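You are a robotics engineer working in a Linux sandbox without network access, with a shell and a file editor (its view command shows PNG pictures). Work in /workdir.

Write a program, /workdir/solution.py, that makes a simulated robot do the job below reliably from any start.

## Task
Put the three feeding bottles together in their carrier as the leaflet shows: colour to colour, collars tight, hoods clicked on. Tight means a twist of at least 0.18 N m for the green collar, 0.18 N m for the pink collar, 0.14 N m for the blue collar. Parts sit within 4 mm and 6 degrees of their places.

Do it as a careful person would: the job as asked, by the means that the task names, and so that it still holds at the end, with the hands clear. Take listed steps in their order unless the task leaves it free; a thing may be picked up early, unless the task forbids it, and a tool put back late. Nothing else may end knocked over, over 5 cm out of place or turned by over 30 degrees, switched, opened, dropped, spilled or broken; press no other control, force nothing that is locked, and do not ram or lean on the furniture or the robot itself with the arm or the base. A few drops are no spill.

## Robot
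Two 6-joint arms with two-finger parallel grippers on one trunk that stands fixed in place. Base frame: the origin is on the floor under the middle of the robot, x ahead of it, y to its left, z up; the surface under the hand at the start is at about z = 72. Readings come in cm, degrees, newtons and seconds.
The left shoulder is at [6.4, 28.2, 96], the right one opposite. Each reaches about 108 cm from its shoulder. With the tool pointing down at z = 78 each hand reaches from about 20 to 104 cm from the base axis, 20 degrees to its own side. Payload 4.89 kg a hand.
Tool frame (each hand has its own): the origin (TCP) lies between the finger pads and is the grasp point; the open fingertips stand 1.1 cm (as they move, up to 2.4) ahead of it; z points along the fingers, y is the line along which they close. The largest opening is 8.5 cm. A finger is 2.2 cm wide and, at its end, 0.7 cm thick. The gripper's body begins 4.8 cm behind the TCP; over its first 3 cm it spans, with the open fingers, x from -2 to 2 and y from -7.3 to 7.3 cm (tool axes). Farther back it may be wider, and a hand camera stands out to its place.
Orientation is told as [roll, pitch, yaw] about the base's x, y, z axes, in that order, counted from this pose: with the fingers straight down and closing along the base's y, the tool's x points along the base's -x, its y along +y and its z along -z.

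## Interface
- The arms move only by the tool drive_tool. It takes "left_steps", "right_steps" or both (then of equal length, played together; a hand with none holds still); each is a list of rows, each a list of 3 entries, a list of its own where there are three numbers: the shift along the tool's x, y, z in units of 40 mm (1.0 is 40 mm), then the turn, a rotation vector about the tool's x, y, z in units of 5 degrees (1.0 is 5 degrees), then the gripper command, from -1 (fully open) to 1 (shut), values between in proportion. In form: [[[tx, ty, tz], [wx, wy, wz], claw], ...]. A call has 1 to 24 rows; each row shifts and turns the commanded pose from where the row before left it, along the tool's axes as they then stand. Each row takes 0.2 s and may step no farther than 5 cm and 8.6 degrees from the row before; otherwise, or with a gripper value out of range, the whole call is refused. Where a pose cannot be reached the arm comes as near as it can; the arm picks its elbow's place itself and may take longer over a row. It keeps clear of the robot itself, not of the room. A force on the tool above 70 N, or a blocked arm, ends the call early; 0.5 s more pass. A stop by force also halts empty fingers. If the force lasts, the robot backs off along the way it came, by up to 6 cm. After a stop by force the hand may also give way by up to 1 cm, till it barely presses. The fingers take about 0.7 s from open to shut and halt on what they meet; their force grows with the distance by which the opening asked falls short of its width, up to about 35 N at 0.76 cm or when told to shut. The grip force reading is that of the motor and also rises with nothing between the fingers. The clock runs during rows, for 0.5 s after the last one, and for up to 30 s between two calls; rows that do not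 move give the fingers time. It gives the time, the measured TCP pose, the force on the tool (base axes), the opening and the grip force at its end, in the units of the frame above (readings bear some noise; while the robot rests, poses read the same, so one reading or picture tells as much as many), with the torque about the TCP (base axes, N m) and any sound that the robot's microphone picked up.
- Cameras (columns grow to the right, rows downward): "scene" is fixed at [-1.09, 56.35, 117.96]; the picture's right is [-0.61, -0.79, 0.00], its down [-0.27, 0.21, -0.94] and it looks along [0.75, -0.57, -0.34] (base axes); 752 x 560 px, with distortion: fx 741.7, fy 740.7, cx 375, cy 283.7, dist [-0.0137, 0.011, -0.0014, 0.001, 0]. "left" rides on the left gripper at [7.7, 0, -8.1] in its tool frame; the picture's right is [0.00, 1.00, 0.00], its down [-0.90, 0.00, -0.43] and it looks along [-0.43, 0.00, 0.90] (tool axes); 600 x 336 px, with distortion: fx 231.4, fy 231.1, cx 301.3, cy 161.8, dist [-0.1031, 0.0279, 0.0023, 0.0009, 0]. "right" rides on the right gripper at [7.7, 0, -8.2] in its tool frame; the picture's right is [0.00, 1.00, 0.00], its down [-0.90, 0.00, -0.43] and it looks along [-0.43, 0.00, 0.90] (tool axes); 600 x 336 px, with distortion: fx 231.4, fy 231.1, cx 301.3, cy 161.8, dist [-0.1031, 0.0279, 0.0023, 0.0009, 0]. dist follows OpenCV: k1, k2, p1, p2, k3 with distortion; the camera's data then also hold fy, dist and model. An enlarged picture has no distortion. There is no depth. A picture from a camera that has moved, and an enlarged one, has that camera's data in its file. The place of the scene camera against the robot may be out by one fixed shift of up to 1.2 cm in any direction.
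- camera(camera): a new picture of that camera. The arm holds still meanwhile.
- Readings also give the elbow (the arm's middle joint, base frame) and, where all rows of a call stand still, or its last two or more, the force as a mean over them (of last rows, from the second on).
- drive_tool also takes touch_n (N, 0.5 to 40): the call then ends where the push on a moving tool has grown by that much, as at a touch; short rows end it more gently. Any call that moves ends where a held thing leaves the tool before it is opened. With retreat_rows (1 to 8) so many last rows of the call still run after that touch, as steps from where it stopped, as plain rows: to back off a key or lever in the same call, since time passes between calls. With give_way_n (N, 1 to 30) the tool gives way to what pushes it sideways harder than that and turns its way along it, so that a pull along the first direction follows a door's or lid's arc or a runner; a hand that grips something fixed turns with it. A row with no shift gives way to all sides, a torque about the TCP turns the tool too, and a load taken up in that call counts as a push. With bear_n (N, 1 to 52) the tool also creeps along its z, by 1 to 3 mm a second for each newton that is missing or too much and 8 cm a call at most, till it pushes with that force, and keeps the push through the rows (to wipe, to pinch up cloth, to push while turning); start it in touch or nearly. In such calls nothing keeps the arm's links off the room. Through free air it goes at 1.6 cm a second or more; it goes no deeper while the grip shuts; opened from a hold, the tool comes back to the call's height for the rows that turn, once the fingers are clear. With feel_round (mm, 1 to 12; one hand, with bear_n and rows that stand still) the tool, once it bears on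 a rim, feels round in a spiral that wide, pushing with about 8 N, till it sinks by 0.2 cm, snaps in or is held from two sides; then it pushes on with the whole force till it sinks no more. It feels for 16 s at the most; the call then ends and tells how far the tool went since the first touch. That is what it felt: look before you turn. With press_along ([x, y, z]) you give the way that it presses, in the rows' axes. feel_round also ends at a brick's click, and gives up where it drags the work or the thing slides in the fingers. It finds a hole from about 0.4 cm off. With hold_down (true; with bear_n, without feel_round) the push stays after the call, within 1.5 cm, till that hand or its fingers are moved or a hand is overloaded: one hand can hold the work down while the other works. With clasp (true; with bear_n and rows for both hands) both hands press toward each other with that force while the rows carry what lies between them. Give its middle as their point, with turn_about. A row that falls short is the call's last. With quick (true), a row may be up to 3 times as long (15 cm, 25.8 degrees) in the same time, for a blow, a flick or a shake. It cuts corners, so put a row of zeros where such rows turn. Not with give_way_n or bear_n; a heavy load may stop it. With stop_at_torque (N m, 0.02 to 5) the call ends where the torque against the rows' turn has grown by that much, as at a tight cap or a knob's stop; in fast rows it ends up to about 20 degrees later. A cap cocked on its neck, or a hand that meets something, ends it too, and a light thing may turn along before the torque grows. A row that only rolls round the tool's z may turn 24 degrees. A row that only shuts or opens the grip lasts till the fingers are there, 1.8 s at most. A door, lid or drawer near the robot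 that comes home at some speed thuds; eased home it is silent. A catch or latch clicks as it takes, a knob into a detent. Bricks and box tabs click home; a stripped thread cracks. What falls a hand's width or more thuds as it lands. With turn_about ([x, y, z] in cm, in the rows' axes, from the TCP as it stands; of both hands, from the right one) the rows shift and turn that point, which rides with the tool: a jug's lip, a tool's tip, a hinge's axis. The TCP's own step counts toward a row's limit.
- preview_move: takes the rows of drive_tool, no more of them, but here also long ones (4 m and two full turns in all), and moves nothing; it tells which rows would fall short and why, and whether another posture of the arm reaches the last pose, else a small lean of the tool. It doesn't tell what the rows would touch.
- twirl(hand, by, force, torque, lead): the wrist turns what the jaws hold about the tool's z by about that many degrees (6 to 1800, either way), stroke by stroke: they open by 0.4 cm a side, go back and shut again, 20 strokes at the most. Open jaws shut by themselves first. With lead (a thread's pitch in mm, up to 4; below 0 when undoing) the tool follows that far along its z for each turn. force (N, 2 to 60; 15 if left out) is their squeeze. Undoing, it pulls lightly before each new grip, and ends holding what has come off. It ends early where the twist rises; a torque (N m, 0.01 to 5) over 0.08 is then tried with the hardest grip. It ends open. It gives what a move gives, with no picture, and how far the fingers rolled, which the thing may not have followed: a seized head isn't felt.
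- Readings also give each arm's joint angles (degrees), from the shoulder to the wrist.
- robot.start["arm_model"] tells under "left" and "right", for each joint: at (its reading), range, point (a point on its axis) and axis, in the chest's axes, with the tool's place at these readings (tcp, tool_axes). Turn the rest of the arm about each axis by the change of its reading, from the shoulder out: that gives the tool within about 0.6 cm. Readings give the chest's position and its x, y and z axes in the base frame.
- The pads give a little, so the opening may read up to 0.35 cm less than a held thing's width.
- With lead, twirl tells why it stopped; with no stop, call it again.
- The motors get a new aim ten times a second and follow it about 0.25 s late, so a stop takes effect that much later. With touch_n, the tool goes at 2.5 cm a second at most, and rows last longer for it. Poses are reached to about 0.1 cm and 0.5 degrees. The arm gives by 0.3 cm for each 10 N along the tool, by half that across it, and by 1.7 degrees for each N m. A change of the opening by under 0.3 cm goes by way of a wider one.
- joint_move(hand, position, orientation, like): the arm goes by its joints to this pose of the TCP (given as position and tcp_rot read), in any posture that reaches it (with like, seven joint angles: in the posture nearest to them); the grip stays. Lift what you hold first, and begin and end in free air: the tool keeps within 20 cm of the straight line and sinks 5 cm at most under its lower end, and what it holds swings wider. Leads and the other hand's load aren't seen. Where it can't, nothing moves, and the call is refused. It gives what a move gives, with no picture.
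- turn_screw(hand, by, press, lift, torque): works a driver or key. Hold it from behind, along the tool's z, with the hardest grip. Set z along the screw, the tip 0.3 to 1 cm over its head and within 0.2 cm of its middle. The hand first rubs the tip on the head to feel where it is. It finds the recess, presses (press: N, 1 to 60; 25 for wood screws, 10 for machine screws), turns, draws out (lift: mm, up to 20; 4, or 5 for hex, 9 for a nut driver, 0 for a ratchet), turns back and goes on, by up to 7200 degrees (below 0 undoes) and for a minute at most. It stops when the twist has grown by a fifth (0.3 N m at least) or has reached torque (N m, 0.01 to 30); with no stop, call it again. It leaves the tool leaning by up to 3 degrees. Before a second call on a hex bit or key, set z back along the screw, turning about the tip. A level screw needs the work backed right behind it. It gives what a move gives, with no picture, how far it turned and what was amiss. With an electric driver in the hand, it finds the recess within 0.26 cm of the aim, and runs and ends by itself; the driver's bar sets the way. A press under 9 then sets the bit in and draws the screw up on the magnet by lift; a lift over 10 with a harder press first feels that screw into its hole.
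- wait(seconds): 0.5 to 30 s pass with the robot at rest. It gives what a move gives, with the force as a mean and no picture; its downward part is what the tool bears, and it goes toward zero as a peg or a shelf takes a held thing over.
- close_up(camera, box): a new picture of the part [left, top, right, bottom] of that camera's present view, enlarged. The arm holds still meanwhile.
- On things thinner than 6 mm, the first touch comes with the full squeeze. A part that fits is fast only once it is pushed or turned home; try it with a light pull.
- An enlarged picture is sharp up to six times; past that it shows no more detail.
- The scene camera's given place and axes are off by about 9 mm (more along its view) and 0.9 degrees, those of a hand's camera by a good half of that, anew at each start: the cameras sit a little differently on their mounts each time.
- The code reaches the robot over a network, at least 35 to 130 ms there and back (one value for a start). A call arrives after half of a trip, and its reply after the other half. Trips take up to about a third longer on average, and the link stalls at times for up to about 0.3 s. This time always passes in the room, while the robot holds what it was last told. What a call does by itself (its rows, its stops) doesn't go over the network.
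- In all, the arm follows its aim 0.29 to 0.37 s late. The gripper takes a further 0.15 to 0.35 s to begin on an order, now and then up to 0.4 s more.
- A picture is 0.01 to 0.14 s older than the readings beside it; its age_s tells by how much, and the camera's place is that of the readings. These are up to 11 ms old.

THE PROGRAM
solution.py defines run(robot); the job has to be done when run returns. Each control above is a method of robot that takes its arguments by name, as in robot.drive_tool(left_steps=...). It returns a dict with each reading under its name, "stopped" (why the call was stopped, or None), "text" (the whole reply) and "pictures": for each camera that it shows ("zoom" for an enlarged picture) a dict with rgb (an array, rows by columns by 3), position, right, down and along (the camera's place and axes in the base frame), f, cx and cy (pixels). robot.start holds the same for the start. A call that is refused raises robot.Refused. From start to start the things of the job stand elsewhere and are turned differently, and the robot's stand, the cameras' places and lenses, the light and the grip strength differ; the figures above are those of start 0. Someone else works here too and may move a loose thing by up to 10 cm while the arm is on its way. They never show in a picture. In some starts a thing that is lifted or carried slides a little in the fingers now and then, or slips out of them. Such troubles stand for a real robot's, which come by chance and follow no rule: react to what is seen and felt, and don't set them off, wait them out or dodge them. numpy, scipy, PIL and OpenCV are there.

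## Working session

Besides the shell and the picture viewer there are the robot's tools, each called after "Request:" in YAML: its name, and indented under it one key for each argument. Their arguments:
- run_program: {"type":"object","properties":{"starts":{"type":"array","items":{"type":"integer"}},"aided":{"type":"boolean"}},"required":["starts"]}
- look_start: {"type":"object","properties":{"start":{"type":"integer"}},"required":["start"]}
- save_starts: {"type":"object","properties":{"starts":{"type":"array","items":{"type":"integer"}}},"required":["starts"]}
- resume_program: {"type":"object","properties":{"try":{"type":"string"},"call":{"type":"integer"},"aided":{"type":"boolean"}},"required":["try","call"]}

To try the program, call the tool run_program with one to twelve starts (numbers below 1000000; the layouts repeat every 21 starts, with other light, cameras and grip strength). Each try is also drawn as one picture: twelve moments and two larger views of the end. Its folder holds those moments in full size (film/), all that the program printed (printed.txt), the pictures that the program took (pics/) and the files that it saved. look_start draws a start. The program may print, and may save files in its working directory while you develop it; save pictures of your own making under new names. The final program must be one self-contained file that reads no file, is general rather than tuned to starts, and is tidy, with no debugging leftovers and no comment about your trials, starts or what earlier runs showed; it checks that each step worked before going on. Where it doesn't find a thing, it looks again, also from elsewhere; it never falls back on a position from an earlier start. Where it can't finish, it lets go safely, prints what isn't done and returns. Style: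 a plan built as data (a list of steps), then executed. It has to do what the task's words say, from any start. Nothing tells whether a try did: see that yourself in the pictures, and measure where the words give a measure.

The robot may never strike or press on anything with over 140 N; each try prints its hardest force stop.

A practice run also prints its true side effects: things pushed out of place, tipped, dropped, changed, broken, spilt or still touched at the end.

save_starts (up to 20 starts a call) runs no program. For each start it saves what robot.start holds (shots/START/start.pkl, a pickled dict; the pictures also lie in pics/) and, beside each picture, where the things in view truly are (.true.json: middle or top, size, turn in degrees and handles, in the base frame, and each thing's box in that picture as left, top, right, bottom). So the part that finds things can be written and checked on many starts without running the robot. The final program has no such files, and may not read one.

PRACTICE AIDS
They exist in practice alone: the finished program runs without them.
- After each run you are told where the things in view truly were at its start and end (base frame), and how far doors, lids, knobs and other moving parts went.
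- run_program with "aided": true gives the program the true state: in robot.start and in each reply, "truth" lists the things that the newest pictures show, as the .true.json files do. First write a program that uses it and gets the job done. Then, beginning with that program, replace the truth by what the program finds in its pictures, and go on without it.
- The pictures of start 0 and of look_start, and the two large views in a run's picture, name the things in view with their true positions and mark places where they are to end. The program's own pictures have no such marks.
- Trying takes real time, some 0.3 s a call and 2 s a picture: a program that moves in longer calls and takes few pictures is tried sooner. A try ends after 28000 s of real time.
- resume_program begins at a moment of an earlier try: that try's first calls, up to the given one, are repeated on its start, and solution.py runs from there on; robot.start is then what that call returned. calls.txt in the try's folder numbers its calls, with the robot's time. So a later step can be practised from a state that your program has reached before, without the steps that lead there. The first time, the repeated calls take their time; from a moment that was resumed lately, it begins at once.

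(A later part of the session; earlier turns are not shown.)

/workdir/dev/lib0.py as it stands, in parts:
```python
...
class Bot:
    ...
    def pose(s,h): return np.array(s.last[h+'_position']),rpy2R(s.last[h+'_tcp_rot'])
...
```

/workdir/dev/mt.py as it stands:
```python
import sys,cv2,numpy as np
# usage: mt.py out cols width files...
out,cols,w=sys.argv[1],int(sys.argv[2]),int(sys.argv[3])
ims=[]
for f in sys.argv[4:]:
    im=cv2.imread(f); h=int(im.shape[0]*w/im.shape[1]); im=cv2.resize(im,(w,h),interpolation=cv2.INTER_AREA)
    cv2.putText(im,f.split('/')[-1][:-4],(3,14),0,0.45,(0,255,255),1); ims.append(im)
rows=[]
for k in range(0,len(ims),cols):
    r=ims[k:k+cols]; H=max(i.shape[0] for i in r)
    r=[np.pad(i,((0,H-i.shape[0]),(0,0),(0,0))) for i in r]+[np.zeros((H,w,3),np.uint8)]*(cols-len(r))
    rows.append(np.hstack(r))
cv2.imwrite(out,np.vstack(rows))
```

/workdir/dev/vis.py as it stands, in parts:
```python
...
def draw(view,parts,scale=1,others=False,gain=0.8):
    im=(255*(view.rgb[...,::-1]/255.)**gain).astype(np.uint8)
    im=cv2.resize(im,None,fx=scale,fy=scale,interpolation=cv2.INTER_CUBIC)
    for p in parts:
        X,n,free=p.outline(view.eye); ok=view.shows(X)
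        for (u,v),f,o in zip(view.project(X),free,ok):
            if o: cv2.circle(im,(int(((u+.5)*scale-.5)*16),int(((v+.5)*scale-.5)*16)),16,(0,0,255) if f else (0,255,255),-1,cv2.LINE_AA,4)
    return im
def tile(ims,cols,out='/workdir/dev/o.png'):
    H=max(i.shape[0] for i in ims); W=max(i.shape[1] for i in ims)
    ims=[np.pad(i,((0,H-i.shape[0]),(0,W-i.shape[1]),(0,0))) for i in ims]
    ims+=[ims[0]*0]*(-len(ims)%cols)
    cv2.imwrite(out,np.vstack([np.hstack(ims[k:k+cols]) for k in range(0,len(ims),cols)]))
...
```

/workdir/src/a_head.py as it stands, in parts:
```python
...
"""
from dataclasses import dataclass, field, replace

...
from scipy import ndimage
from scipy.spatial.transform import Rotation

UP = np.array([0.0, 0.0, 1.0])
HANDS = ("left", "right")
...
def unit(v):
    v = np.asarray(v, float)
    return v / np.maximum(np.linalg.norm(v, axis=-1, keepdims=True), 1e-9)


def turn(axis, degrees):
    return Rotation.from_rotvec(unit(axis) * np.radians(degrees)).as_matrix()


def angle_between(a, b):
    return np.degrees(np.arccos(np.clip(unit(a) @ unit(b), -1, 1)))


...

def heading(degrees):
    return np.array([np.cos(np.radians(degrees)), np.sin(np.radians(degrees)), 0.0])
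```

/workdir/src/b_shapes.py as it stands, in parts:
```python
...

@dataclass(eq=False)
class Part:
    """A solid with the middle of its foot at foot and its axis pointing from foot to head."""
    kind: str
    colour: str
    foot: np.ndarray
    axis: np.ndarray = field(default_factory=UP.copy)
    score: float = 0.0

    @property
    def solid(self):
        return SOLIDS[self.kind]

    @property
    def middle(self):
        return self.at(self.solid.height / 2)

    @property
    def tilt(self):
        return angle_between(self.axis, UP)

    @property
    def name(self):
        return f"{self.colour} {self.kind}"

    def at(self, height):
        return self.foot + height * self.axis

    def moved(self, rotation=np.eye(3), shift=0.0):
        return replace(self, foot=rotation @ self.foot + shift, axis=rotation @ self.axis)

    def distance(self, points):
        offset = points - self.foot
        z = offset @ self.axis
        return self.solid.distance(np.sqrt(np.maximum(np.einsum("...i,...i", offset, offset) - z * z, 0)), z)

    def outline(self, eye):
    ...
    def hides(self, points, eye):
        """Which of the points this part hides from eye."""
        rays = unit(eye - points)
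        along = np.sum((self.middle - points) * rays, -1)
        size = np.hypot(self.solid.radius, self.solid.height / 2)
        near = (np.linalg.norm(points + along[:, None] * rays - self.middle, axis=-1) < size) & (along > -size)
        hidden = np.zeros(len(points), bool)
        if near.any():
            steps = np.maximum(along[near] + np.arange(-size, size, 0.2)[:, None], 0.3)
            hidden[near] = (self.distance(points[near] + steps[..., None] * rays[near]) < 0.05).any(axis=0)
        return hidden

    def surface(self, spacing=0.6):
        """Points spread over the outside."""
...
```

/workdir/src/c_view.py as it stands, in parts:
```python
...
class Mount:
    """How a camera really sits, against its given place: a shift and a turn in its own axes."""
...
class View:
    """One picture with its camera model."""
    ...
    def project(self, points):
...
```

```bash
cd /workdir && cat dev/e3.py && cat dev/c1.py && head -c 6000 dev/lay.txt
```

```text
def look_pose(cam,target,yaw):
    """tool pose whose camera sits at cam and looks at target"""
    v=np.array(target,float)-cam; v/=np.linalg.norm(v)
    Rc_t=np.array([[0,1,0],[-0.9026,0,-0.4306],[-0.4306,0,0.9026]]).T
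    r=np.array([-np.sin(np.radians(yaw)),np.cos(np.radians(yaw)),0]); r-=v*(r@v); r/=np.linalg.norm(r)
    Rc=np.c_[r,np.cross(v,r),v]; R=Rc@Rc_t.T
    return np.array(cam)-R@[7.7,0,-8.1],R
def run(robot):
    b=Bot(robot); data=[]
    T={t['name']:t for t in robot.start['truth']}
    def shot(h,zooms=()):
        b.up(robot.wait(seconds=0.5))
        r=b.up(robot.camera(camera=h)); pic=r['pictures'][h]
        data.append(dict(hand=h,pic=pic,pose=b.pose(h),gap=b.last[h+'_finger_gap'],zoom=False))
        for P,half in zooms:
            z=b.zoom(h,pic,P,half)
            data.append(dict(hand=h,pic=z['pictures']['zoom'],pose=b.pose(h),gap=b.last[h+'_finger_gap'],zoom=True))
    c=np.array([73.9,-3,76])
    b.move('right',[55,-40,105],[0,0,0],verbose=False)
    for h,s in (('left',1),('right',-1)):
        for off,yaw in (([-8,0,28],0),([0,s*12,28],-s*90),([-14,s*14,24],-s*45),([-6,-s*10,28],s*60),([-20,0,22],0)):
            p,R=look_pose(c+off,c,yaw); b.move(h,p,R)
            shot(h,[(c,9),(c+[0,7.9,0],5),(c+[0,-7.9,0],5)])
        b.move(h,[55,s*40,105],[0,0,0],verbose=False)
    pickle.dump(dict(data=data,truth=robot.start['truth']),open('calib0.pkl','wb'))
exec(open('/workdir/dev/vis.py').read())
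D=pickle.load(open(glob.glob('/workdir/runs/005*/calib0.pkl')[0],'rb'))
M={h:Mount() for h in HANDS}
V=[View(d['pic'],M[d['hand']],d['hand']) for d in D['data']]
# things: cups and dots with free positions, joint with mounts
things=[Part('cup','grey',np.array([74.6,-3+k*8.2,73.6])) for k in (1,0,-1)]+[Dot(c,np.array([70.2,-3+k*8.2,73.6]),np.eye(3)) for c,k in zip(COLOURS,(1,0,-1))]
Z=[v for v,d in zip(V,D['data']) if d['zoom']]
for it,reach in enumerate((2,2,1.2,0.8,0.5,1,1,0.5,0.3,0.3,0.2)):
    E=[];S=[]
    n=3*len(things)+12+5
    for i,t in enumerate(things):
        if it<5 and t.kind=='cup': continue
        for v in Z:
            e=Edges(t,v,reach,[c for c in things[:3] if c is not t])
            if e.count<5: continue
            s=np.zeros((e.count,n)); s[:,3*i:3*i+3]=e.normals
            k=18+6*HANDS.index(v.hand)
            s[:,k:k+3]=-e.normals@v.axes; s[:,k+3:k+6]=-np.cross(e.points-v.eye,e.normals)@v.axes
            rad=unit((e.points-t.foot)*[1,1,0]); zz=e.points[:,2]-t.foot[2]; rr=np.hypot(*(e.points-t.foot)[:,:2].T)
            if t.kind=='dot': s[:,30:32]=(rad*e.normals)[:,:2]
            else: s[:,32]=np.sum(rad*e.normals,-1)*(rr>2.9)*(zz>3.1);s[:,33]=np.sum(rad*e.normals,-1)*(rr<2.7);s[:,34]=e.normals[:,2]*(rr<2.7); s[(zz<2.9)]=0
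            E.append(e);S.append(s)
    TP=truth_parts(D['truth'])
    for t in TP:
        if t.t['tilt'] or t.kind=='tube': continue
        for v in V:
            if v in Z: continue
            e=Edges(t,v,max(reach,0.5),[c for c in things[:3]+TP if c is not t])
            if e.count<5: continue
            s=np.zeros((e.count,n)); k=18+6*HANDS.index(v.hand)
            s[:,k:k+3]=-e.normals@v.axes; s[:,k+3:k+6]=-np.cross(e.points-v.eye,e.normals)@v.axes
            E.append(e);S.append(s)
    ch=np.zeros(n)
    for w in (6,4,2,1):
        F=[e.nearest(s@ch,w*e.blur) for e,s in zip(E,S)]
        o,wt=(np.concatenate(c) for c in zip(*F)); A=np.concatenate(S)
        ch=np.linalg.solve(A.T@(wt[:,None]*A)+np.diag([.01]*18+[.1,.1,.1,100,100,100]*2+[.1]*5),A.T@(wt*o))
    for i,t in enumerate(things): t.foot=t.foot+ch[3*i:3*i+3]
    for j,h in enumerate(HANDS): M[h].shift+=ch[18+6*j:21+6*j]; M[h].turn+=ch[21+6*j:24+6*j]
    for v in V: v.update()
    r=o-A@ch
    print(reach,'rms',np.sqrt(np.sum(wt*r*r)/wt.sum()),wt.mean(),'dr',ch[30:])
for t in things: print(t.kind,t.foot)
for h in HANDS: print(h,M[h].shift,np.degrees(M[h].turn))
pickle.dump({h:(M[h].shift,M[h].turn) for h in HANDS},open('/workdir/dev/mount0.pkl','wb'))
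tile([draw(Z[i],things) for i in (1,13,20)]+[draw(V[i],TP) for i in (0,16,28)],3)
== 0 16 [63.21, 30.32, 101.94] [64.38, -23.7, 104.13] [0.0, 0.0, 0.0] [ -1.09  56.35 117.96]
   green feeding  [82.6, 19.9, 78.6] [5.2, 5.2, 11.2] 83.0  [73.0, 84.2]
   pink feeding b [55.8, 9.8, 78.6] [5.2, 5.2, 11.2] -91.0  [73.0, 84.2]
   blue feeding b [54.2, 2.5, 78.6] [5.2, 5.2, 11.2] -173.0  [73.0, 84.2]
   bottle carrier [73.9, -3.0, 74.9] [27.0, 10.3, 3.8] -90.0  [73.0, 76.8]
   green collar   [63.7, -1.7, 74.0] [5.1, 5.1, 2.0] -62.0  [73.0, 75.0]
   pink collar    [52.3, -33.3, 73.7] [5.1, 5.1, 2.0] -177.0 TILT 16 [72.0, 75.4]
   blue collar    [68.7, -25.0, 74.0] [5.1, 5.1, 2.0] 150.0  [73.0, 75.0]
   green hood     [79.7, -31.0, 75.5] [5.1, 5.1, 5.0] -24.0  [73.0, 78.0]
   pink hood      [59.8, -44.6, 74.5] [5.1, 5.1, 5.0] 59.0  [72.0, 77.0]
   blue hood      [77.2, -22.6, 75.5] [5.1, 5.1, 5.0] -29.0  [73.0, 78.0]
   teat           [66.7, 25.9, 75.0] [3.6, 3.6, 4.0] -141.0  [73.0, 77.0]
   teat           [50.3, -23.6, 74.0] [3.6, 3.6, 4.0] -12.0  [72.0, 76.0]
   teat           [54.8, 17.5, 75.0] [3.6, 3.6, 4.0] 16.0  [73.0, 77.0]
   vent tube      [52.2, 24.6, 76.3] [3.6, 3.6, 8.7] -26.0  [72.0, 80.7]
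   vent tube      [77.4, 36.1, 76.3] [3.6, 3.6, 8.7] 42.0  [72.0, 80.7]
   vent tube      [73.9, 17.5, 74.2] [3.6, 3.6, 8.7] -30.0 TILT 79 [70.8, 77.5]
== 1 16 [58.15, 20.62, 106.03] [63.94, -35.35, 104.12] [0.0, 0.0, 0.0] [ 14.93  74.45 113.26]
   grey draining  [63.5, -3.0, 74.7] [74.0, 30.0, 5.5] -90.0  [72.0, 77.5]
   green feeding  [76.8, 22.3, 78.6] [5.2, 5.2, 11.2] -108.0  [73.0, 84.2]
   pink feeding b [61.5, 37.1, 77.6] [5.2, 5.2, 11.2] 124.0  [72.0, 83.2]
   blue feeding b [65.4, 15.0, 78.6] [5.2, 5.2, 11.2] 76.0  [73.0, 84.2]
   green collar   [65.2, -43.0, 73.0] [5.1, 5.1, 2.0] 98.0  [72.0, 74.0]
   pink collar    [72.4, -21.3, 74.0] [5.1, 5.1, 2.0] -178.0  [73.0, 75.0]
   blue collar    [48.6, -5.0, 74.0] [5.1, 5.1, 2.0] -75.0  [73.0, 75.0]
   green hood     [75.5, -30.7, 75.5] [5.1, 5.1, 5.0] 57.0  [73.0, 78.0]
   pink hood      [72.4, -42.7, 75.0] [5.1, 5.1, 5.0] -88.0 TILT 12 [72.0, 78.0]
   blue hood      [57.1, -36.0, 75.5] [5.1, 5.1, 5.0] -21.0  [73.0, 78.0]
   teat           [70.0, 23.6, 75.0] [3.6, 3.6, 4.0] 88.0  [73.0, 77.0]
   teat           [46.4, 16.7, 74.5] [3.6, 3.6, 4.0] 133.0 TILT 17 [71.8, 77.2]
   teat           [60.0, -5.8, 75.0] [3.6, 3.6, 4.0] -28.0  [73.0, 77.0]
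   vent tube      [71.3, 37.0, 76.3] [3.6, 3.6, 8.7] -11.0  [72.0, 80.7]
   vent tube      [62.9, 27.2, 74.2] [3.6, 3.6, 8.7] 14.0 TILT 79 [70.8, 77.5]
   vent tube      [51.6, 6.9, 74.2] [3.6, 3.6, 8.7] 41.0 TILT 79 [71.1, 77.3]
== 2 16 [59.25, 28.32, 100.98] [65.84, -19.13, 104.07] [0.0, 0.0, 0.0] [ -5.5   74.06 127.3 ]
   green feeding  [67.4, 21.0, 78.6] [5.2, 5.2, 11.2] -107.0  [73.0, 84.2]
   pink feeding b [43.8, 32.8, 78.6] [5.2, 5.2, 11.2] -109.0  [73.0, 84.2]
   blue feeding b [66.6, 47.5, 74.6] [5.2, 5.2, 11.2] 173.0 TILT 90 [71.6, 77.6]
   bottle carrier [63.9, 2.0, 74.9] [27.0, 10.3, 3.8] -90.0  [73.0, 76.8]
   green collar   [69.2, -33.5, 74.0] [5.1, 5.1, 2.0] -127.0  [73.0, 75.0]
   pink collar    [41.7, -6.6, 73.6] [5.1, 5.1, 2.0] -174.0 TILT 14 [71.9, 75.2]
   blue collar    [41.5, 17.5, 73.6] [5.1, 5.1, 2.0] -121.0 TILT 13 [71.8, 75.3]
   green hood     [47.9, -39.6, 74.5] [5.1, 5.1, 5.0] -114.0  [72.0, 77.0]
   pink hood      [41.0, -26.2, 75.0] [5.1, 5.1, 5.0] -164.0 TILT 13 [71.8, 78.2]
   blue hood      [72.4, -24.7, 75.5] [5.1, 5.1, 5.0] 178.0  [73.0, 78.0]
   teat           [72.7, 12.3, 75.0] [3.6, 3.6, 4.0] -15.0  [73.0, 77.0]
   teat           [47.9, -13.2, 75.0] [3.6, 3.6, 4.0] 126.0  [73.0, 77.0]
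   teat           [61.7, -22.1, 75.0] [3.6, 3.6, 4.0] 15.0  [73.0, 77.0]
   vent tube      [40.6, 4.8, 76.3] [3.6, 3.6, 8.7] 27.0  [72.0, 80.7]
   vent tube      [48.6, 10.4, 74.2] [3.6, 3.6, 8.7] -6.0 TILT 79 [70.9, 77.5]
   vent tube      [56.2, 31.1, 74.2] [3.6, 3.6, 8.7] -72.0 TILT 79 [70.8, 77.5]
== 3 16 [54.39, 13.53, 104.87] [53.48, -36.3, 100.02] [0.0, 0.0, 0.0] [ 18.11 -98.75 114.7 ]
   green feeding  [62.3, 19.8, 78.6] [5.2, 5.2, 11.2] 98.0  [73.0, 84.2]
   pink feeding b [38.2, -4.2, 78.6] [5.2, 5.2, 11.2] 167.0  [73.0, 84.2]
   blue feeding b [43.9, 28.9, 77.6] [5.2, 5.2, 11.2] 175.0  [72.0, 83.2]
   green collar   [39.4, -13.4, 74.0] [5.1, 5.1, 2.0] -82.0  [73.0, 75.0]
   pink collar    [32.4, -45.1, 73.7] [5.1, 5.1, 2.0] -121.0 TILT 17 [71.7, 75.7]
   blue collar    [40.5, -24.2, 74.0] [5.1, 5.1, 2.0] 135.0  [73.0, 75.0]
   green hood     [42.5, -53.0, 75.0] [5.1, 5.1, 5.0] 94.0 TILT 12 [71.9, 78.1]
   pink hood      [53.6, -53.6, 74.5] [5.1, 5.1, 5.0] 129.0  [72.0, 77.0]
   blue hood      [57.1, -32.0, 75.5] [5.1, 5.1, 5.0] 98.0  [73.0, 78.0]
   bottle leaflet [78.5, -21.2, 85.3] [42.0, 19.3, 26.5] -90.0  [72.0, 98.5]
   teat           [30.9, -20.4, 74.0] [3.6, 3.6, 4.0] 62.0  [72.0, 76.0]
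   teat           [64.7, -19.0, 74.7] [3.6, 3.6, 4.0] 172.0 TILT 31 [71.9, 77.4]
   teat           [31.6, 5.6, 74.5] [3.6, 3.6, 4.0] 147.0 TILT 19 [71.8, 77.2]
   vent tube      [57.3, 27.4, 76.3] [3.6, 3.6, 8.7] -164.0  [72.0, 80.7]
   vent tube      [31.2, -3.0, 76.3] [3.6, 3.6, 8.7] -170.0  [72.0, 80.7]
   vent tube      [35.7, 27.5, 76.3] [3.6, 3.6, 8.7] -24.0  [72.0, 80.7]
== 4 16 [60.34, 30.14, 104.06] [59.15, -23.02, 103.34] [0.0, 0.0, 0.0] [  9.87 -71.83 119.56]
   green feeding  [59.6, 31.0, 78.6] [5.2, 5.2, 11.2] 87.0  [73.0, 84.2]
   pink feeding b [54.3, 42.8, 77.6] [5.2, 5.2, 11.2] -54.0  [72.0, 83.2]
   blue feeding b [47.2, 15.1, 78.6] [5.2, 5.2, 11.2] -95.0  [73.0, 84.2]
   bottle carrier [58.9, 2.0, 74.9] [27.0, 10.3, 3.8] -90.0  [73.0, 76.8]
   green collar   [67.2, -31.2, 74.0] [5.1, 5.1, 2.0] 129.0  [73.0, 75.0]
   pink collar    [42.9, -31.4, 74.0] [5.1, 5.1, 2.0] -166.0  [73.0, 75.0]
   blue collar    [40.9, -20.1, 74.0] [5.1, 5.1, 2.0] -30.0  [73.0, 75.0]
   green hood     [53.4, -33.2, 75.5] [5.1, 5.1, 5.0] -35.0  [73.0, 78.0]
   pink hood      [53.9, -16.3, 75.5] [5.1, 5.1, 5.0] 168.0  [73.0, 78.0]
   blue hood      [62.8, -16.9, 75.5] [5.1,
```

View /workdir/start0/pics/000_scene.png

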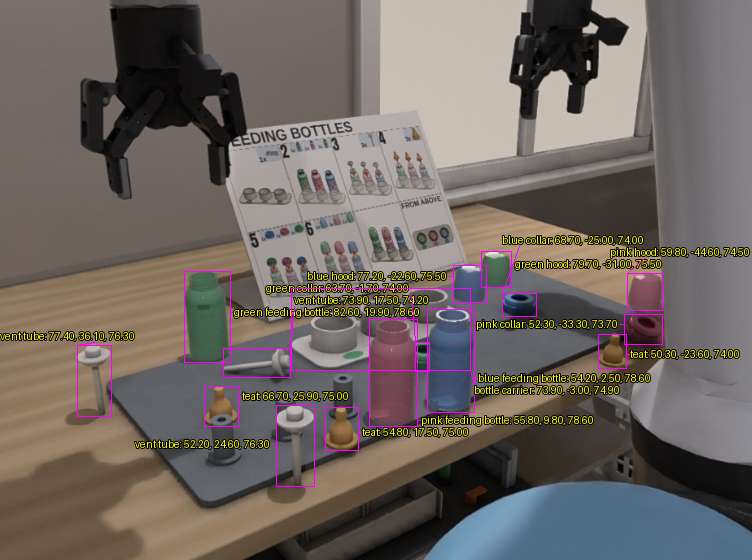

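```bash
cd /workdir && cat dev/e6.py; ls runs/008_start0 runs/005_start0 runs/005_start0/pics | head -80; python -c "
import json;T=json.load(open('shots/3/pics/000_scene.true.json')) if __import__('os').path.exists('shots/3/pics/000_scene.true.json') else None
print(json.dumps(T)[:2500])"; ls shots/3 shots/3/*
```

```text
def run(robot):
    b=Bot(robot); b.g['right']=1
    cup=np.array([74.52,5.2,0]); Z=np.array([0,0,1.])
    sc=robot.camera(camera='scene')['pictures']['scene']
    def T(): 
        b.up(robot.close_up(camera='scene',box=[250,180,420,340]))
        c=[t for t in b.truth if t['name']=='green collar'][0]; o=[t for t in b.truth if t['name']=='green feeding bottle'][0]
        print('    collar',c['centre'],c['foot_top_z'],c['tilt'],'bottle',o['centre'],o['yaw'],'rel',(o['yaw']-c['yaw'])%360)
    b.grip('right',gap2g(6.4)); b.move('right',cup+Z*100,[0,0,0],verbose=False); T()
    R=Rot.from_euler('z',-50,degrees=True).as_matrix()@Rot.from_euler('y',-58,degrees=True).as_matrix()@R0
    P=cup+Z*80.3
    b.move('right',[60,-25,105],[0,0,0],verbose=False)
    b.move('left',P-R[:,2]*8+Z*14,R,g=gap2g(6.6)); b.exact('left',P-R[:,2]*8,R); b.exact('left',P,R); b.grip('left',1)
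    b.move('right',cup+Z*102,[0,0,-25]); b.exact('right',cup+Z*90,[0,0,-25]); b.exact('right',cup+Z*86.6,[0,0,-25]); T()
    b.zoom('scene',sc,cup+Z*88,16)
    tot=0
    for k in range(14):
        b.grip('right',1)
        for j in range(5):
            r=b.up(robot.drive_tool(right_steps=[[[0,0,0.3*5/360/4],[0,0,1],1]]*2,stop_at_torque=0.3)); tot+=10
            print(tot,'yaw',r['right_tcp_rot'][2],'z',r['right_position'][2],'F',r['right_ft_force'],'M',r['right_moment'],'LM',r['left_moment'],[l[:200] for l in r['text'].split('\n') if l.startswith(('heard','stopped'))])
            if r['stopped']: break
        T()
        if r['stopped']: break
        b.grip('right',gap2g(6.2))
        p=b.pose('right')[0]; b.move('right',[cup[0],cup[1],p[2]],[0,0,-25],verbose=False)
    for j in range(25):
        r=b.up(robot.drive_tool(right_steps=[[[0,0,0],[0,0,0.4],1]]+[[[0,0,0],[0,0,0],1]]*2))
        print('more yaw',r['right_tcp_rot'][2],'M',r['right_moment'][2],'LM',r['left_moment'][2],[l[:200] for l in r['text'].split('\n') if l.startswith(('heard','stopped'))])
        if j%5==4: T()
runs/005_start0:
calib0.pkl
calls.txt
film
film.png
pics
printed.txt
solution.py

runs/005_start0/pics:
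000_left.json
000_left.png
000_right.json
000_right.png
000_scene.json
000_scene.png
005_left.json
005_left.png
006_zoom.json
006_zoom.png
007_zoom.json
007_zoom.png
008_zoom.json
008_zoom.png
011_left.json
011_left.png
012_zoom.json
012_zoom.png
013_zoom.json
013_zoom.png
014_zoom.json
014_zoom.png
018_left.json
018_left.png
019_zoom.json
019_zoom.png
020_zoom.json
020_zoom.png
021_zoom.json
021_zoom.png
025_left.json
025_left.png
026_zoom.json
026_zoom.png
027_zoom.json
027_zoom.png
028_zoom.json
028_zoom.png
031_left.json
031_left.png
032_zoom.json
032_zoom.png
033_zoom.json
033_zoom.png
034_zoom.json
034_zoom.png
039_right.json
039_right.png
040_zoom.json
040_zoom.png
041_zoom.json
041_zoom.png
042_zoom.json
042_zoom.png
046_right.json
046_right.png
047_zoom.json
047_zoom.png
048_zoom.json
048_zoom.png
049_zoom.json
049_zoom.png
052_right.json
052_right.png
053_zoom.json
053_zoom.png
054_zoom.json
054_zoom.png
055_zoom.json
055_zoom.png
{"time_s": 0.0, "things": [{"name": "green feeding bottle", "centre": [62.3, 19.8, 78.6], "size": [5.2, 5.2, 11.2], "yaw": 98.0, "tilt": 0, "foot_top_z": [73.0, 84.2], "box": [371, 189, 400, 255]}, {"name": "vent tube", "centre": [57.3, 27.4, 76.3], "size": [3.6, 3.6, 8.7], "yaw": -164.0, "tilt": 0, "foot_top_z": [72.0, 80.7], "box": [337, 202, 356, 248]}, {"name": "teat", "centre": [30.9, -20.4, 74.0], "size": [3.6, 3.6, 4.0], "yaw": 62.0, "tilt": 0, "foot_top_z": [72.0, 76.0], "box": [247, 350, 277, 388]}, {"name": "pink feeding bottle", "centre": [38.2, -4.2, 78.6], "size": [5.2, 5.2, 11.2], "yaw": 167.0, "tilt": 0, "foot_top_z": [73.0, 84.2], "box": [268, 239, 307, 323]}, {"name": "vent tube", "centre": [31.2, -3.0, 76.3], "size": [3.6, 3.6, 8.7], "yaw": -170.0, "tilt": 0, "foot_top_z": [72.0, 80.7], "box": [223, 267, 249, 327]},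 {"name": "teat", "centre": [64.7, -19.0, 74.7], "size": [3.6, 3.6, 4.0], "yaw": 172.0, "tilt": 31, "foot_top_z": [71.9, 77.4], "box": [482, 306, 512, 339]}, {"name": "blue feeding bottle", "centre": [43.9, 28.9, 77.6], "size": [5.2, 5.2, 11.2], "yaw": 175.0, "tilt": 0, "foot_top_z": [72.0, 83.2], "box": [260, 192, 290, 252]}, {"name": "vent tube", "centre": [35.7, 27.5, 76.3], "size": [3.6, 3.6, 8.7], "yaw": -24.0, "tilt": 0, "foot_top_z": [72.0, 80.7], "box": [221, 212, 242, 259]}, {"name": "teat", "centre": [31.6, 5.6, 74.5], "size": [3.6, 3.6, 4.0], "yaw": 147.0, "tilt": 19, "foot_top_z": [71.8, 77.2], "box": [224, 280, 247, 307]}, {"name": "green collar", "centre": [39.4, -13.4, 74.0], "size": [5.1, 5.1, 2.0], "yaw": -82.0, "tilt": 0, "foot_top_z": [73.0, 75.0], "box": [294, 320, 333, 349]}, {"name": "green hood", "centre": [42.5, -53.0, 75.0], "size": [5.1, 5.1, 5.0], "yaw": 94.0, "tilt": 12, "foot_top_z": [71.9, 78.1], "box": [439, 463, 499, 541]}, {"name": "pink collar", "centre": [32.4, -45.1, 73.7], "size": [5.1, 5.1, 2.0], "yaw": -121.0, "tilt": 17, "foot_top_z": [71.7, 75.7], "box": [306, 458, 362, 511]}, {"name": "pink hood", "centre": [53.6, -53.6, 74.5], "size": [5.1, 5.1, 5.0], "yaw": 129.0, "tilt": 0, "foot_top_z": [72.0, 77.0], "box": [552, 447, 611, 520]}, {"name": "blue collar", "centre": [40.5, -24.2, 74.0], "size": [5.1, 5.1, 2.0], "yaw": 135.0, "tilt": 0, "foot_top_z": [73.0, 75.0], "box": [325, 352, 367, 385]}, {"name": "blue hood", "centre": [57.1, -32.0, 75.5], "size": [5.1, 5.1, 5.0], "yaw": 98.0, "tilt": 0, "foot_top_z": [73.0, 78.0], "box": [477, 339, 521, 392]}, {"name": "bottle leaflet", "centre":
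shots/3/start.pkl

shots/3:
pics
start.pkl

shots/3/pics:
000_left.json
000_left.png
000_left.true.json
000_right.json
000_right.png
000_right.true.json
000_scene.json
000_scene.png
000_scene.true.json
```

```bash
cd /workdir && python - <<'E'
import pickle,numpy as np
for s in (0,7,13):
    d=pickle.load(open(f'shots/{s}/start.pkl','rb'))
    print({k:v for k,v in d.items() if k.startswith('chest')}, d['left_position'], d['left_joint angles'])
print(list(d.keys()))
import json
print(json.dumps(d['arm_model']['left'])[:1500])
print({k:(v if k!='rgb' else v.shape) for k,v in d['pictures']['left'].items()})
E
grep -h -i -E "stopped|heard" runs/00[6-8]*/printed.txt | cut -c1-400 | head; head -20 runs/008_start0/calls.txt | cut -c1-200
```

```text
{'chest position': [-0.01, 0.0, 95.99], 'chest axes': [[1.0, 0.0, 0.0], [0.0, 1.0, 0.0], [0.0, 0.0, 1.0]]} [63.21, 30.32, 101.94] [-1.8, 12.6, 0.0, 94.2, 106.8, 90.0, -1.7]
{'chest position': [-0.01, -0.01, 96.01], 'chest axes': [[1.0, 0.0, 0.0], [0.0, 1.0, 0.0], [0.0, 0.0, 1.0]]} [52.7, 32.58, 106.03] [-4.9, -3.5, 0.0, 105.6, 102.0, 90.0, -4.9]
{'chest position': [-0.01, 0.01, 96.0], 'chest axes': [[1.0, 0.0, 0.0], [0.0, 1.0, 0.0], [0.0, 0.0, 1.0]]} [66.7, 20.85, 102.44] [7.2, 20.3, 0.0, 83.3, 103.6, 90.0, 7.2]
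['stopped', 'text', 'time', 'left_position', 'left_tcp_rot', 'left_ft_force', 'left_moment', 'left_finger_gap', 'left_grasp_force', 'left_joint angles', 'left_elbow', 'right_position', 'right_tcp_rot', 'right_ft_force', 'right_moment', 'right_finger_gap', 'right_grasp_force', 'right_joint angles', 'right_elbow', 'chest position', 'chest axes', 'pictures', 'arm_model']
{"at": [7.18, 20.34, 0.0, 83.25, 103.6, 90.0, 7.17], "range": [[-170.0, 170.0], [-95.0, 112.0], [0.0, 0.0], [2.0, 164.0], [-66.0, 273.0], [-170.0, 170.0], [-175.0, 175.0]], "point": [[6.0, 42.0, 0.0], [4.28, 28.31, 0.0], [4.28, 28.31, 0.0], [20.57, 39.46, 39.85], [58.37, 34.7, 30.64], [56.79, 22.1, 30.64], [66.71, 20.85, 20.64]], "axis": [[0.0, 0.0, -1.0], [0.1249, 0.9922, 0.0], [0.0, 0.0, 0.0], [0.1249, 0.9922, 0.0], [-0.1249, -0.9922, 0.0], [0.9922, -0.1249, 0.0001], [-0.0001, 0.0001, 1.0]], "slides": [false, false, false, false, false, false, false], "tcp": [66.71, 20.85, 6.44], "tool_axes": [[-1.0, 0.0, -0.0001], [0.0, 1.0, -0.0001], [0.0001, -0.0001, -1.0]]}
{'position': array([ 59.14,  20.88, 110.62]), 'right': array([ 3.e-04,  1.e+00, -5.e-04]), 'down': array([ 9.032e-01, -1.000e-04,  4.291e-01]), 'along': array([ 4.291e-01, -5.000e-04, -9.032e-01]), 'f': 231.4, 'cx': 301.3, 'cy': 161.8, 'fy': 231.1, 'dist': array([-0.1031,  0.0279,  0.0023,  0.0009,  0.    ]), 'model': 'radial', 'age_s': 0.033, 'rgb': (336, 600, 3)}
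move [74.52  5.2  80.5 ] n=10 rt=2.7 | t 33.4 [74.51, 5.2, 81.39] [0.0, 0.0, 0.0] F [-0.3, -0.3, 1.6] M [-0.03, -0.03, 0.01] gap 5.14 34.8 stopped in row 10 (left hand): the force on the tool changed by as much as was asked; the commanded pose now lies on the row's line, as far along as the tool got ["stopped in row 10 (left hand): the force on the tool changed by as much as was asked; the command
move [74.52  5.2  86.  ] n=6 rt=3.1 | t 68.3 [74.41, 5.11, 87.72] [0.1, -0.2, 0.0] F [0.6, 0.3, 1.1] M [0.0, -0.03, -0.01] gap 1.61 34.6 stopped in row 5 (left hand): the force on the tool changed by as much as was asked; the commanded pose now lies on the row's line, as far along as the tool got ["stopped in row 5 (left hand): the force on the tool changed by as much as was asked; the commanded p
move [74.52  5.2  89.  ] n=6 rt=4.4 | t 104.7 [74.5, 5.22, 89.94] [-0.3, 0.1, 0.0] F [0.8, 0.6, 1.1] M [-0.03, -0.04, -0.01] gap 1.2 35.1 stopped in row 6 (left hand): the force on the tool changed by as much as was asked; the commanded pose now lies on the row's line, as far along as the tool got ["stopped in row 6 (left hand): the force on the tool changed by as much as was asked; the commanded 
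move [74.52  5.2  85.  ] n=7 rt=4.4 | t 150.4 [74.51, 5.2, 86.76] [0.0, 0.1, 0.0] F [-0.1, -0.5, 1.3] M [0.0, -0.02, 0.03] gap 5.08 35.1 stopped in row 6 (right hand): the force on the tool changed by as much as was asked; the commanded pose now lies on the row's line, as far along as the tool got ["stopped in row 6 (right hand): the force on the tool changed by as much as was asked; the commanded
move [74.52  5.2  86.  ] n=7 rt=5.4 | t 257.3 [74.68, 5.23, 88.27] [0.3, -0.4, -0.1] F [1.5, 0.0, 2.0] M [0.04, -0.27, -0.01] gap 5.09 34.7 stopped in row 7 (right hand): the force on the tool changed by as much as was asked; the commanded pose now lies on the row's line, as far along as the tool got ['heard: snap', "stopped in row 7 (right hand): the force on the tool changed by as much as was as
1 1.6 s drive_tool
2 3.5 s drive_tool
3 5.3 s drive_tool
4 6.3 s wait
5 7.3 s drive_tool
6 8.3 s wait
7 9.5 s drive_tool
8 10.6 s wait
9 11.5 s drive_tool
10 12.4 s drive_tool
11 13.5 s wait
12 14.4 s drive_tool
13 15.4 s wait
14 16.4 s drive_tool
15 17.4 s wait
16 19.6 s drive_tool
17 21.4 s drive_tool
18 23.1 s drive_tool
19 24.6 s drive_tool
20 25.7 s wait
```

```bash
cd /workdir && python dev/mt.py dev/o.png 3 600 shots/{1,4,7,10,13,16}/pics/000_left.png shots/{2,5,8,11,14,17}/pics/000_right.png
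```

```text
(no output)
```

View /workdir/dev/o.png

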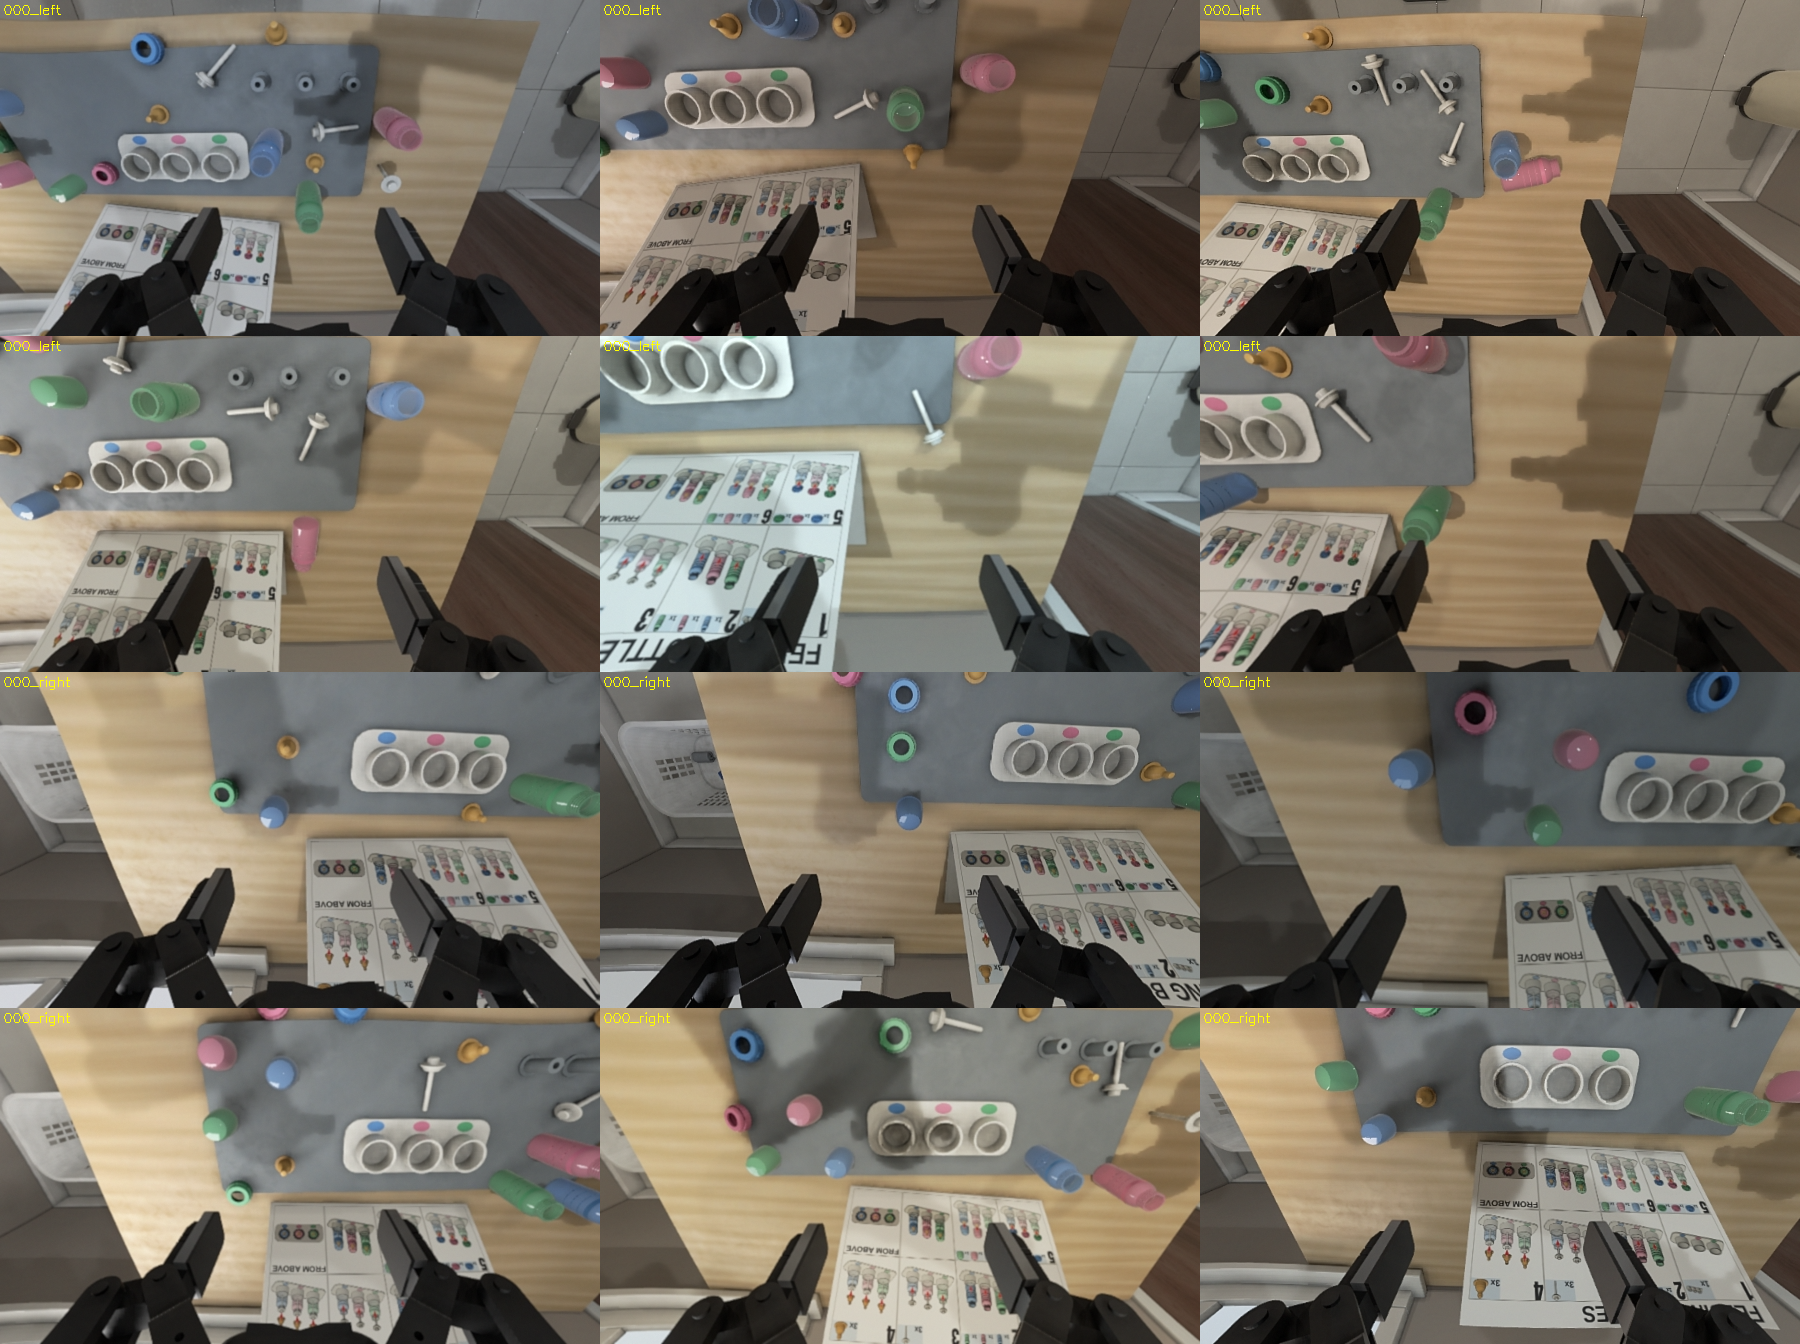

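```bash
cd /workdir && python - <<'E'
import re
s=open('src/a_head.py').read()
s=s.replace('''def heading(degrees):
    return np.array([np.cos(np.radians(degrees)), np.sin(np.radians(degrees)), 0.0])
''','''def heading(degrees):
    return np.array([np.cos(np.radians(degrees)), np.sin(np.radians(degrees)), 0.0])


def bearing(v):
    return np.degrees(np.arctan2(v[1], v[0]))


def apart(a, b):
    return np.linalg.norm(a - b)


class Trouble(Exception):
    """Something did not go as planned."""


@dataclass(eq=False)
class Pose:
    """A frame: its origin and, as columns, its axes."""
    at: np.ndarray
    axes: np.ndarray

    def place(self, local):
        return self.at + np.asarray(local) @ self.axes.T

    def local(self, points):
        return (points - self.at) @ self.axes

    def shifted(self, shift):
        return Pose(self.at + shift, self.axes)

    def backed(self, distance):
        return self.shifted(-distance * self.axes[:, 2])

    def turned(self, rotation, about):
        return Pose(about + rotation @ (self.at - about), rotation @ self.axes)

    def carried(self, part):
        """Where a part is that is given in this frame."""
        return part.moved(self.axes, self.at)

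    def relative(self, part):
        """The part as given in this frame."""
        return part.moved(self.axes.T, -self.at @ self.axes)
''')
open('src/a_head.py','w').write(s)
s=open('src/b_shapes.py').read()
s=s.replace('''    @property
    def tilt(self):''','''    @property
    def size(self):
        return np.hypot(self.solid.radius, self.solid.height / 2)

    @property
    def tilt(self):''')
s=s.replace('''        size = np.hypot(self.solid.radius, self.solid.height / 2)
''','''        size = self.size
''')
s=s.rstrip('\n')+'''


@dataclass(eq=False)
class Slab:
    """A box that lies below its face; the face's middle and normal are the origin and z of pose."""
    kind: str
    colour: str
    pose: Pose
    extent: np.ndarray

    @property
    def middle(self):
        return self.pose.place([0, 0, -self.extent[2] / 2])

    @property
    def size(self):
        return np.linalg.norm(self.extent) / 2

    def distance(self, points):
        excess = np.abs((points - self.middle) @ self.pose.axes) - self.extent / 2
        return np.linalg.norm(np.maximum(excess, 0), axis=-1) + np.minimum(excess.max(axis=-1), 0)

    def outline(self, eye, spacing=1.0):
        points, tangents = [], []
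        for out, along in ((0, 1), (1, 0)):
            for sign in (1, -1):
                for t in np.arange(2 - self.extent[along] / 2, self.extent[along] / 2 - 2, spacing):
                    points.append(np.eye(3)[out] * sign * self.extent[out] / 2 + np.eye(3)[along] * t)
                    tangents.append(np.cross(UP, np.eye(3)[out] * sign))
        points = self.pose.place(points)
        normals = np.cross(np.array(tangents) @ self.pose.axes.T, eye - points)
        return points, unit(normals), np.ones(len(points), bool)


'''
open('src/b_shapes.py','w').write(s)
E
cat > src/d_body.py <<'E'
# ---------------------------------------------------------------- the robot's body

OPEN = 8.5
SIDE = {"left": 1, "right": -1}
CAMERA = Pose(np.array([7.7, 0.0, -8.1]), np.array([[0, -0.9026, -0.4306], [1, 0, 0], [0, -0.4306, 0.9026]]))


def fingertip(gap):
    """How far the fingertips stand ahead of the TCP."""
    return np.sqrt(5.715 ** 2 - (3.73 - (OPEN - gap) / 2) ** 2) - 3.23


def balls(corner, edges, radius, spacing):
    """Balls (x, y, z, radius) that fill the box spanned by the edges from the corner."""
    points = np.array([corner], float)
    for edge in np.array(edges, float):
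        shares = np.linspace(0, 1, int(np.ceil(np.linalg.norm(edge) / spacing)) + 1)
        points = (points[:, None] + shares[:, None] * edge).reshape(-1, 3)
    return np.c_[points, np.full(len(points), radius)]


@cache
def gripper(gap):
    """The gripper's pieces in the tool frame, each as balls; the first two are the finger pads."""
    half, tip = gap / 2, fingertip(gap)
    joint, elbow = np.array([0, half + 0.8, tip - 4.3]), np.array([0, half + 2.6, tip - 5.0])
    knuckle = np.array([0, np.interp(gap, [1.2, 5.2, 8.5], [5.8, 6.2, 6.6]), np.interp(gap, [1.2, 5.2, 8.5], [-6.6, -7.7, -8.7])])
    root, motor = np.array([0, 1.3, -7.7]), np.array([0, 3.1, -8.4])

    def link(a, b, width):
        return balls(a - [width, 0, 0], [b - a, (2 * width, 0, 0)], 0.65, 0.9)

    finger = [balls((-0.85, half + 0.36, tip - 0.3), [(1.7, 0, 0), (0, 0, -3.2)], 0.36, 0.6),
              balls((-0.7, half + 0.9, tip - 1.05), [(1.4, 0, 0), (0, 0, -2.7)], 0.5, 0.7),
              link(joint, root, 1.3), link(joint, elbow, 0.8), link(elbow, knuckle, 0.8), link(knuckle, motor, 0.8)]
    return [piece * [1, side, 1, 1] for piece in finger for side in (1, -1)] + [
        balls((-1.0, -1.8, -5.7), [(2.0, 0, 0), (0, 3.6, 0)], 0.95, 1.0),
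        balls((0, -2.4, -8.0), [(0, 4.8, 0)], 2.1, 1.6),
        balls((-4.5, -0.6, -9.1), [(0, 1.2, 0), (0, 0, -2.2)], 1.0, 1.2),
        balls((7.4, -1.5, -9.0), [(1.7, 0, 0), (0, 3.0, 0), (0, 0, -1.7)], 1.0, 1.7),
        balls((3.8, 0, -12.0), [(3.2, 0, 1.4)], 1.6, 1.6),
        balls((0, 0, -12.2), [(0, 0, -12.0)], 4.2, 3.0)]


@dataclass
class Posture:
    """How an arm stands at a tool pose. spare is how many degrees are left to the nearest joint's end."""
    roll: float
    spare: float
    links: np.ndarray


def arm_plane(hand, at, pointing):
    """The shoulder, the wrist, the normal of the arm's plane, and the axis of the second wrist joint."""
    shoulder, wrist = np.array([6.0, 42.0 * SIDE[hand], 96.0]), at - 24.2 * pointing
    out = np.hypot(*(wrist - shoulder)[:2])
    normal = heading(bearing(wrist - shoulder) + SIDE[hand] * np.degrees(np.arcsin(13.4 / max(out, 13.4))) + 90)
    return shoulder, wrist, normal, unit(np.cross(pointing, normal))


def posture(hand, pose):
    shoulder, wrist, normal, axis = arm_plane(hand, pose.at, pose.axes[:, 2])
    forward, bend = np.cross(normal, UP), wrist - 10.0 * axis
    out, rise = (bend - shoulder) @ forward, (bend - shoulder)[2]
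    cosine = (out ** 2 + rise ** 2 - 42.5 ** 2 - 39.2 ** 2) / (2 * 42.5 * 39.2)
    fold = np.arccos(np.clip(cosine, -1, 1))
    lift = np.arctan2(out, rise) - np.arctan2(39.2 * np.sin(fold), 42.5 + 39.2 * np.cos(fold))
    pitch = np.degrees(lift + fold + np.arctan2(axis[2], axis @ forward))
    roll = np.degrees(np.arctan2(axis @ pose.axes[:, 1], -axis @ pose.axes[:, 0]))
    swing = angle_between(pose.axes[:, 2], normal)
    spare = min(175 - abs(roll), np.degrees(fold) - 15, 164 - np.degrees(fold), 273 - pitch, pitch + 66,
                95 + np.degrees(lift), swing - 10, 170 - swing, np.hypot(*(wrist - shoulder)[:2]) - 18)
    elbow = shoulder + 42.5 * (np.sin(lift) * forward + np.cos(lift) * UP)
    end = bend + SIDE[hand] * 13.4 * normal
    links = [balls(wrist + 2 * axis, [-14.5 * axis], 4.6, 3.7), balls(bend, [(end - bend) * 1.1], 4.6, 3.7),
             balls(end, [elbow - end], 4.8, 5.0)]
    return Posture(roll, spare, np.concatenate(links))


def glide(hand, start, goal, step=4.5, degrees=7.5):
    """Poses from just after start up to goal, along a straight line and within the wrist's roll."""
    rolls = [posture(hand, pose).roll for pose in (start, goal)]
    count = int(np.ceil(max(apart(start.at, goal.at) / step, 1e-3)))
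    while True:
        poses = [start]
        for share in np.arange(1, count + 1) / count:
            at = start.at + share * (goal.at - start.at)
            pointing = unit(start.axes[:, 2] + share * (goal.axes[:, 2] - start.axes[:, 2]))
            x = turn(pointing, rolls[0] + share * (rolls[1] - rolls[0])) @ -arm_plane(hand, at, pointing)[3]
            poses.append(Pose(at, np.array([x, np.cross(pointing, x), pointing]).T))
        turns = Rotation.from_matrix([a.axes.T @ b.axes for a, b in zip(poses, poses[1:])]).magnitude()
        if np.degrees(turns.max()) <= degrees or count > 200:
            return poses[1:]
        count = int(np.ceil(count * np.degrees(turns.max()) / degrees))


def hull(hand, pose, gap, load=None):
    """The gripper, the arm up to the elbow and what the fingers hold, as balls in the base frame."""
    pieces = gripper(round(gap, 1)) + ([np.pad(load.surface(1.2), ((0, 0), (0, 1)))] if load else [])
    local = np.concatenate(pieces)
    return np.r_[np.c_[pose.place(local[:, :3]), local[:, 3]], posture(hand, pose).links]


def distance_between(first, second):
    """The least distance between two sets of balls."""
    return (cdist(first[:, :3], second[:, :3]) - first[:, 3:] - second[:, 3]).min()


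def camera_pose(eye, target, yaw):
    """The tool pose whose camera looks from eye at target, with the fingers on the side of the heading yaw."""
    along = unit(target - eye)
    right = unit(heading(yaw + 90) - along * (heading(yaw + 90) @ along))
    axes = np.array([right, np.cross(along, right), along]).T @ CAMERA.axes.T
    axes = Rotation.from_matrix(axes).as_matrix()
    return Pose(eye - axes @ CAMERA.at, axes)


def gripper_cover(view):
    """The depth at which the gripper blocks each pixel of its own camera."""
    cover = np.full(view.rgb.shape[:2], np.inf, np.float32)
    spokes = np.array([v for v in np.ndindex(3, 3, 3) if v != (1, 1, 1)]) - 1.0
    for piece in gripper(round(view.gap, 1))[:14]:
        points = view.tool.place(piece[:, None, :3] + (piece[:, None, 3:] + 0.1) * unit(spokes)).reshape(-1, 3)
        pixels = view.project(points)
        valid = pixels[:, 0] != -1e3
        if valid.sum() > 2:
            mask = cv2.fillConvexPoly(np.zeros(cover.shape, np.uint8), cv2.convexHull(pixels[valid].astype(np.int32)), 1)
            np.minimum(cover, ((points[valid] - view.eye) @ view.axes[:, 2]).min(), out=cover, where=mask > 0)
    return cover


E
sed -i 's/^from dataclasses import dataclass, field, replace/from dataclasses import dataclass, field, replace\nfrom functools import cache/; s/^from scipy.spatial.transform import Rotation/from scipy.spatial.distance import cdist\nfrom scipy.spatial.transform import Rotation/' src/a_head.py
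cat > dev/t1.py <<'E'
exec(open('/workdir/dev/vis.py').read())
print(sys.version)
D=pickle.load(open(glob.glob('/workdir/runs/005*/calib0.pkl')[0],'rb'))
MM=pickle.load(open('dev/mount0.pkl','rb'))
M={h:Mount() for h in HANDS}
for h in HANDS: M[h].shift,M[h].turn=MM[h]
ims=[]
for i in (0,4,24,37):
    d=D['data'][i]; v=View(d['pic'],M[d['hand']],d['hand'],Pose(*d['pose']),d['gap'])
    t=time.time(); c=gripper_cover(v); print(time.time()-t)
    im=draw(v,[],gain=0.5); e=cv2.morphologyEx(np.isfinite(c).astype(np.uint8),cv2.MORPH_GRADIENT,np.ones((2,2)))>0; im[e]=(0,0,255); ims.append(im)
tile(ims,2)
d=pickle.load(open('shots/13/start.pkl','rb'))
for h in HANDS:
    P=Pose(np.array(d[h+'_position']),Rotation.from_euler('xyz',d[h+'_tcp_rot'],degrees=True).as_matrix()@np.diag([-1.,1,-1]))
    p=posture(h,P); print(h,p.roll,p.spare,p.links[-1],d[h+'_elbow'],d[h+'_joint angles'])
    G=camera_pose(np.array([60,0,100.]),np.array([70,0,73.]),-80)
    t=time.time(); g=glide(h,P,G); print(len(g),time.time()-t,np.abs(g[-1].axes-G.axes).max(),len(hull(h,P,5)))
    t=time.time(); [hull(h,P,5) for i in range(100)]; print((time.time()-t)/100)
E
python dev/t1.py
```

```text
3.13.15 (main, Aug  5 2026, 12:25:43) [GCC 15.3.0]
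0.009788036346435547
0.008716821670532227
0.009810686111450195
0.009747505187988281
left -7.177670850466773 46.279176254833885 [ 20.649  40.155 135.853   4.8  ] [20.58, 39.51, 135.75] [7.2, 20.3, 0.0, 83.3, 103.6, 90.0, 7.2]
11 0.002869129180908203 2.220446049250313e-16 311
0.00024364233016967773
right 5.428323720863507 29.896515530881786 [  3.355 -42.251 138.417   4.8  ] [3.21, -41.55, 138.43] [5.4, -3.6, 0.0, 103.3, 99.7, 90.0, 5.4]
11 0.002385377883911133 3.3306690738754696e-16 311
0.00026623964309692384
```

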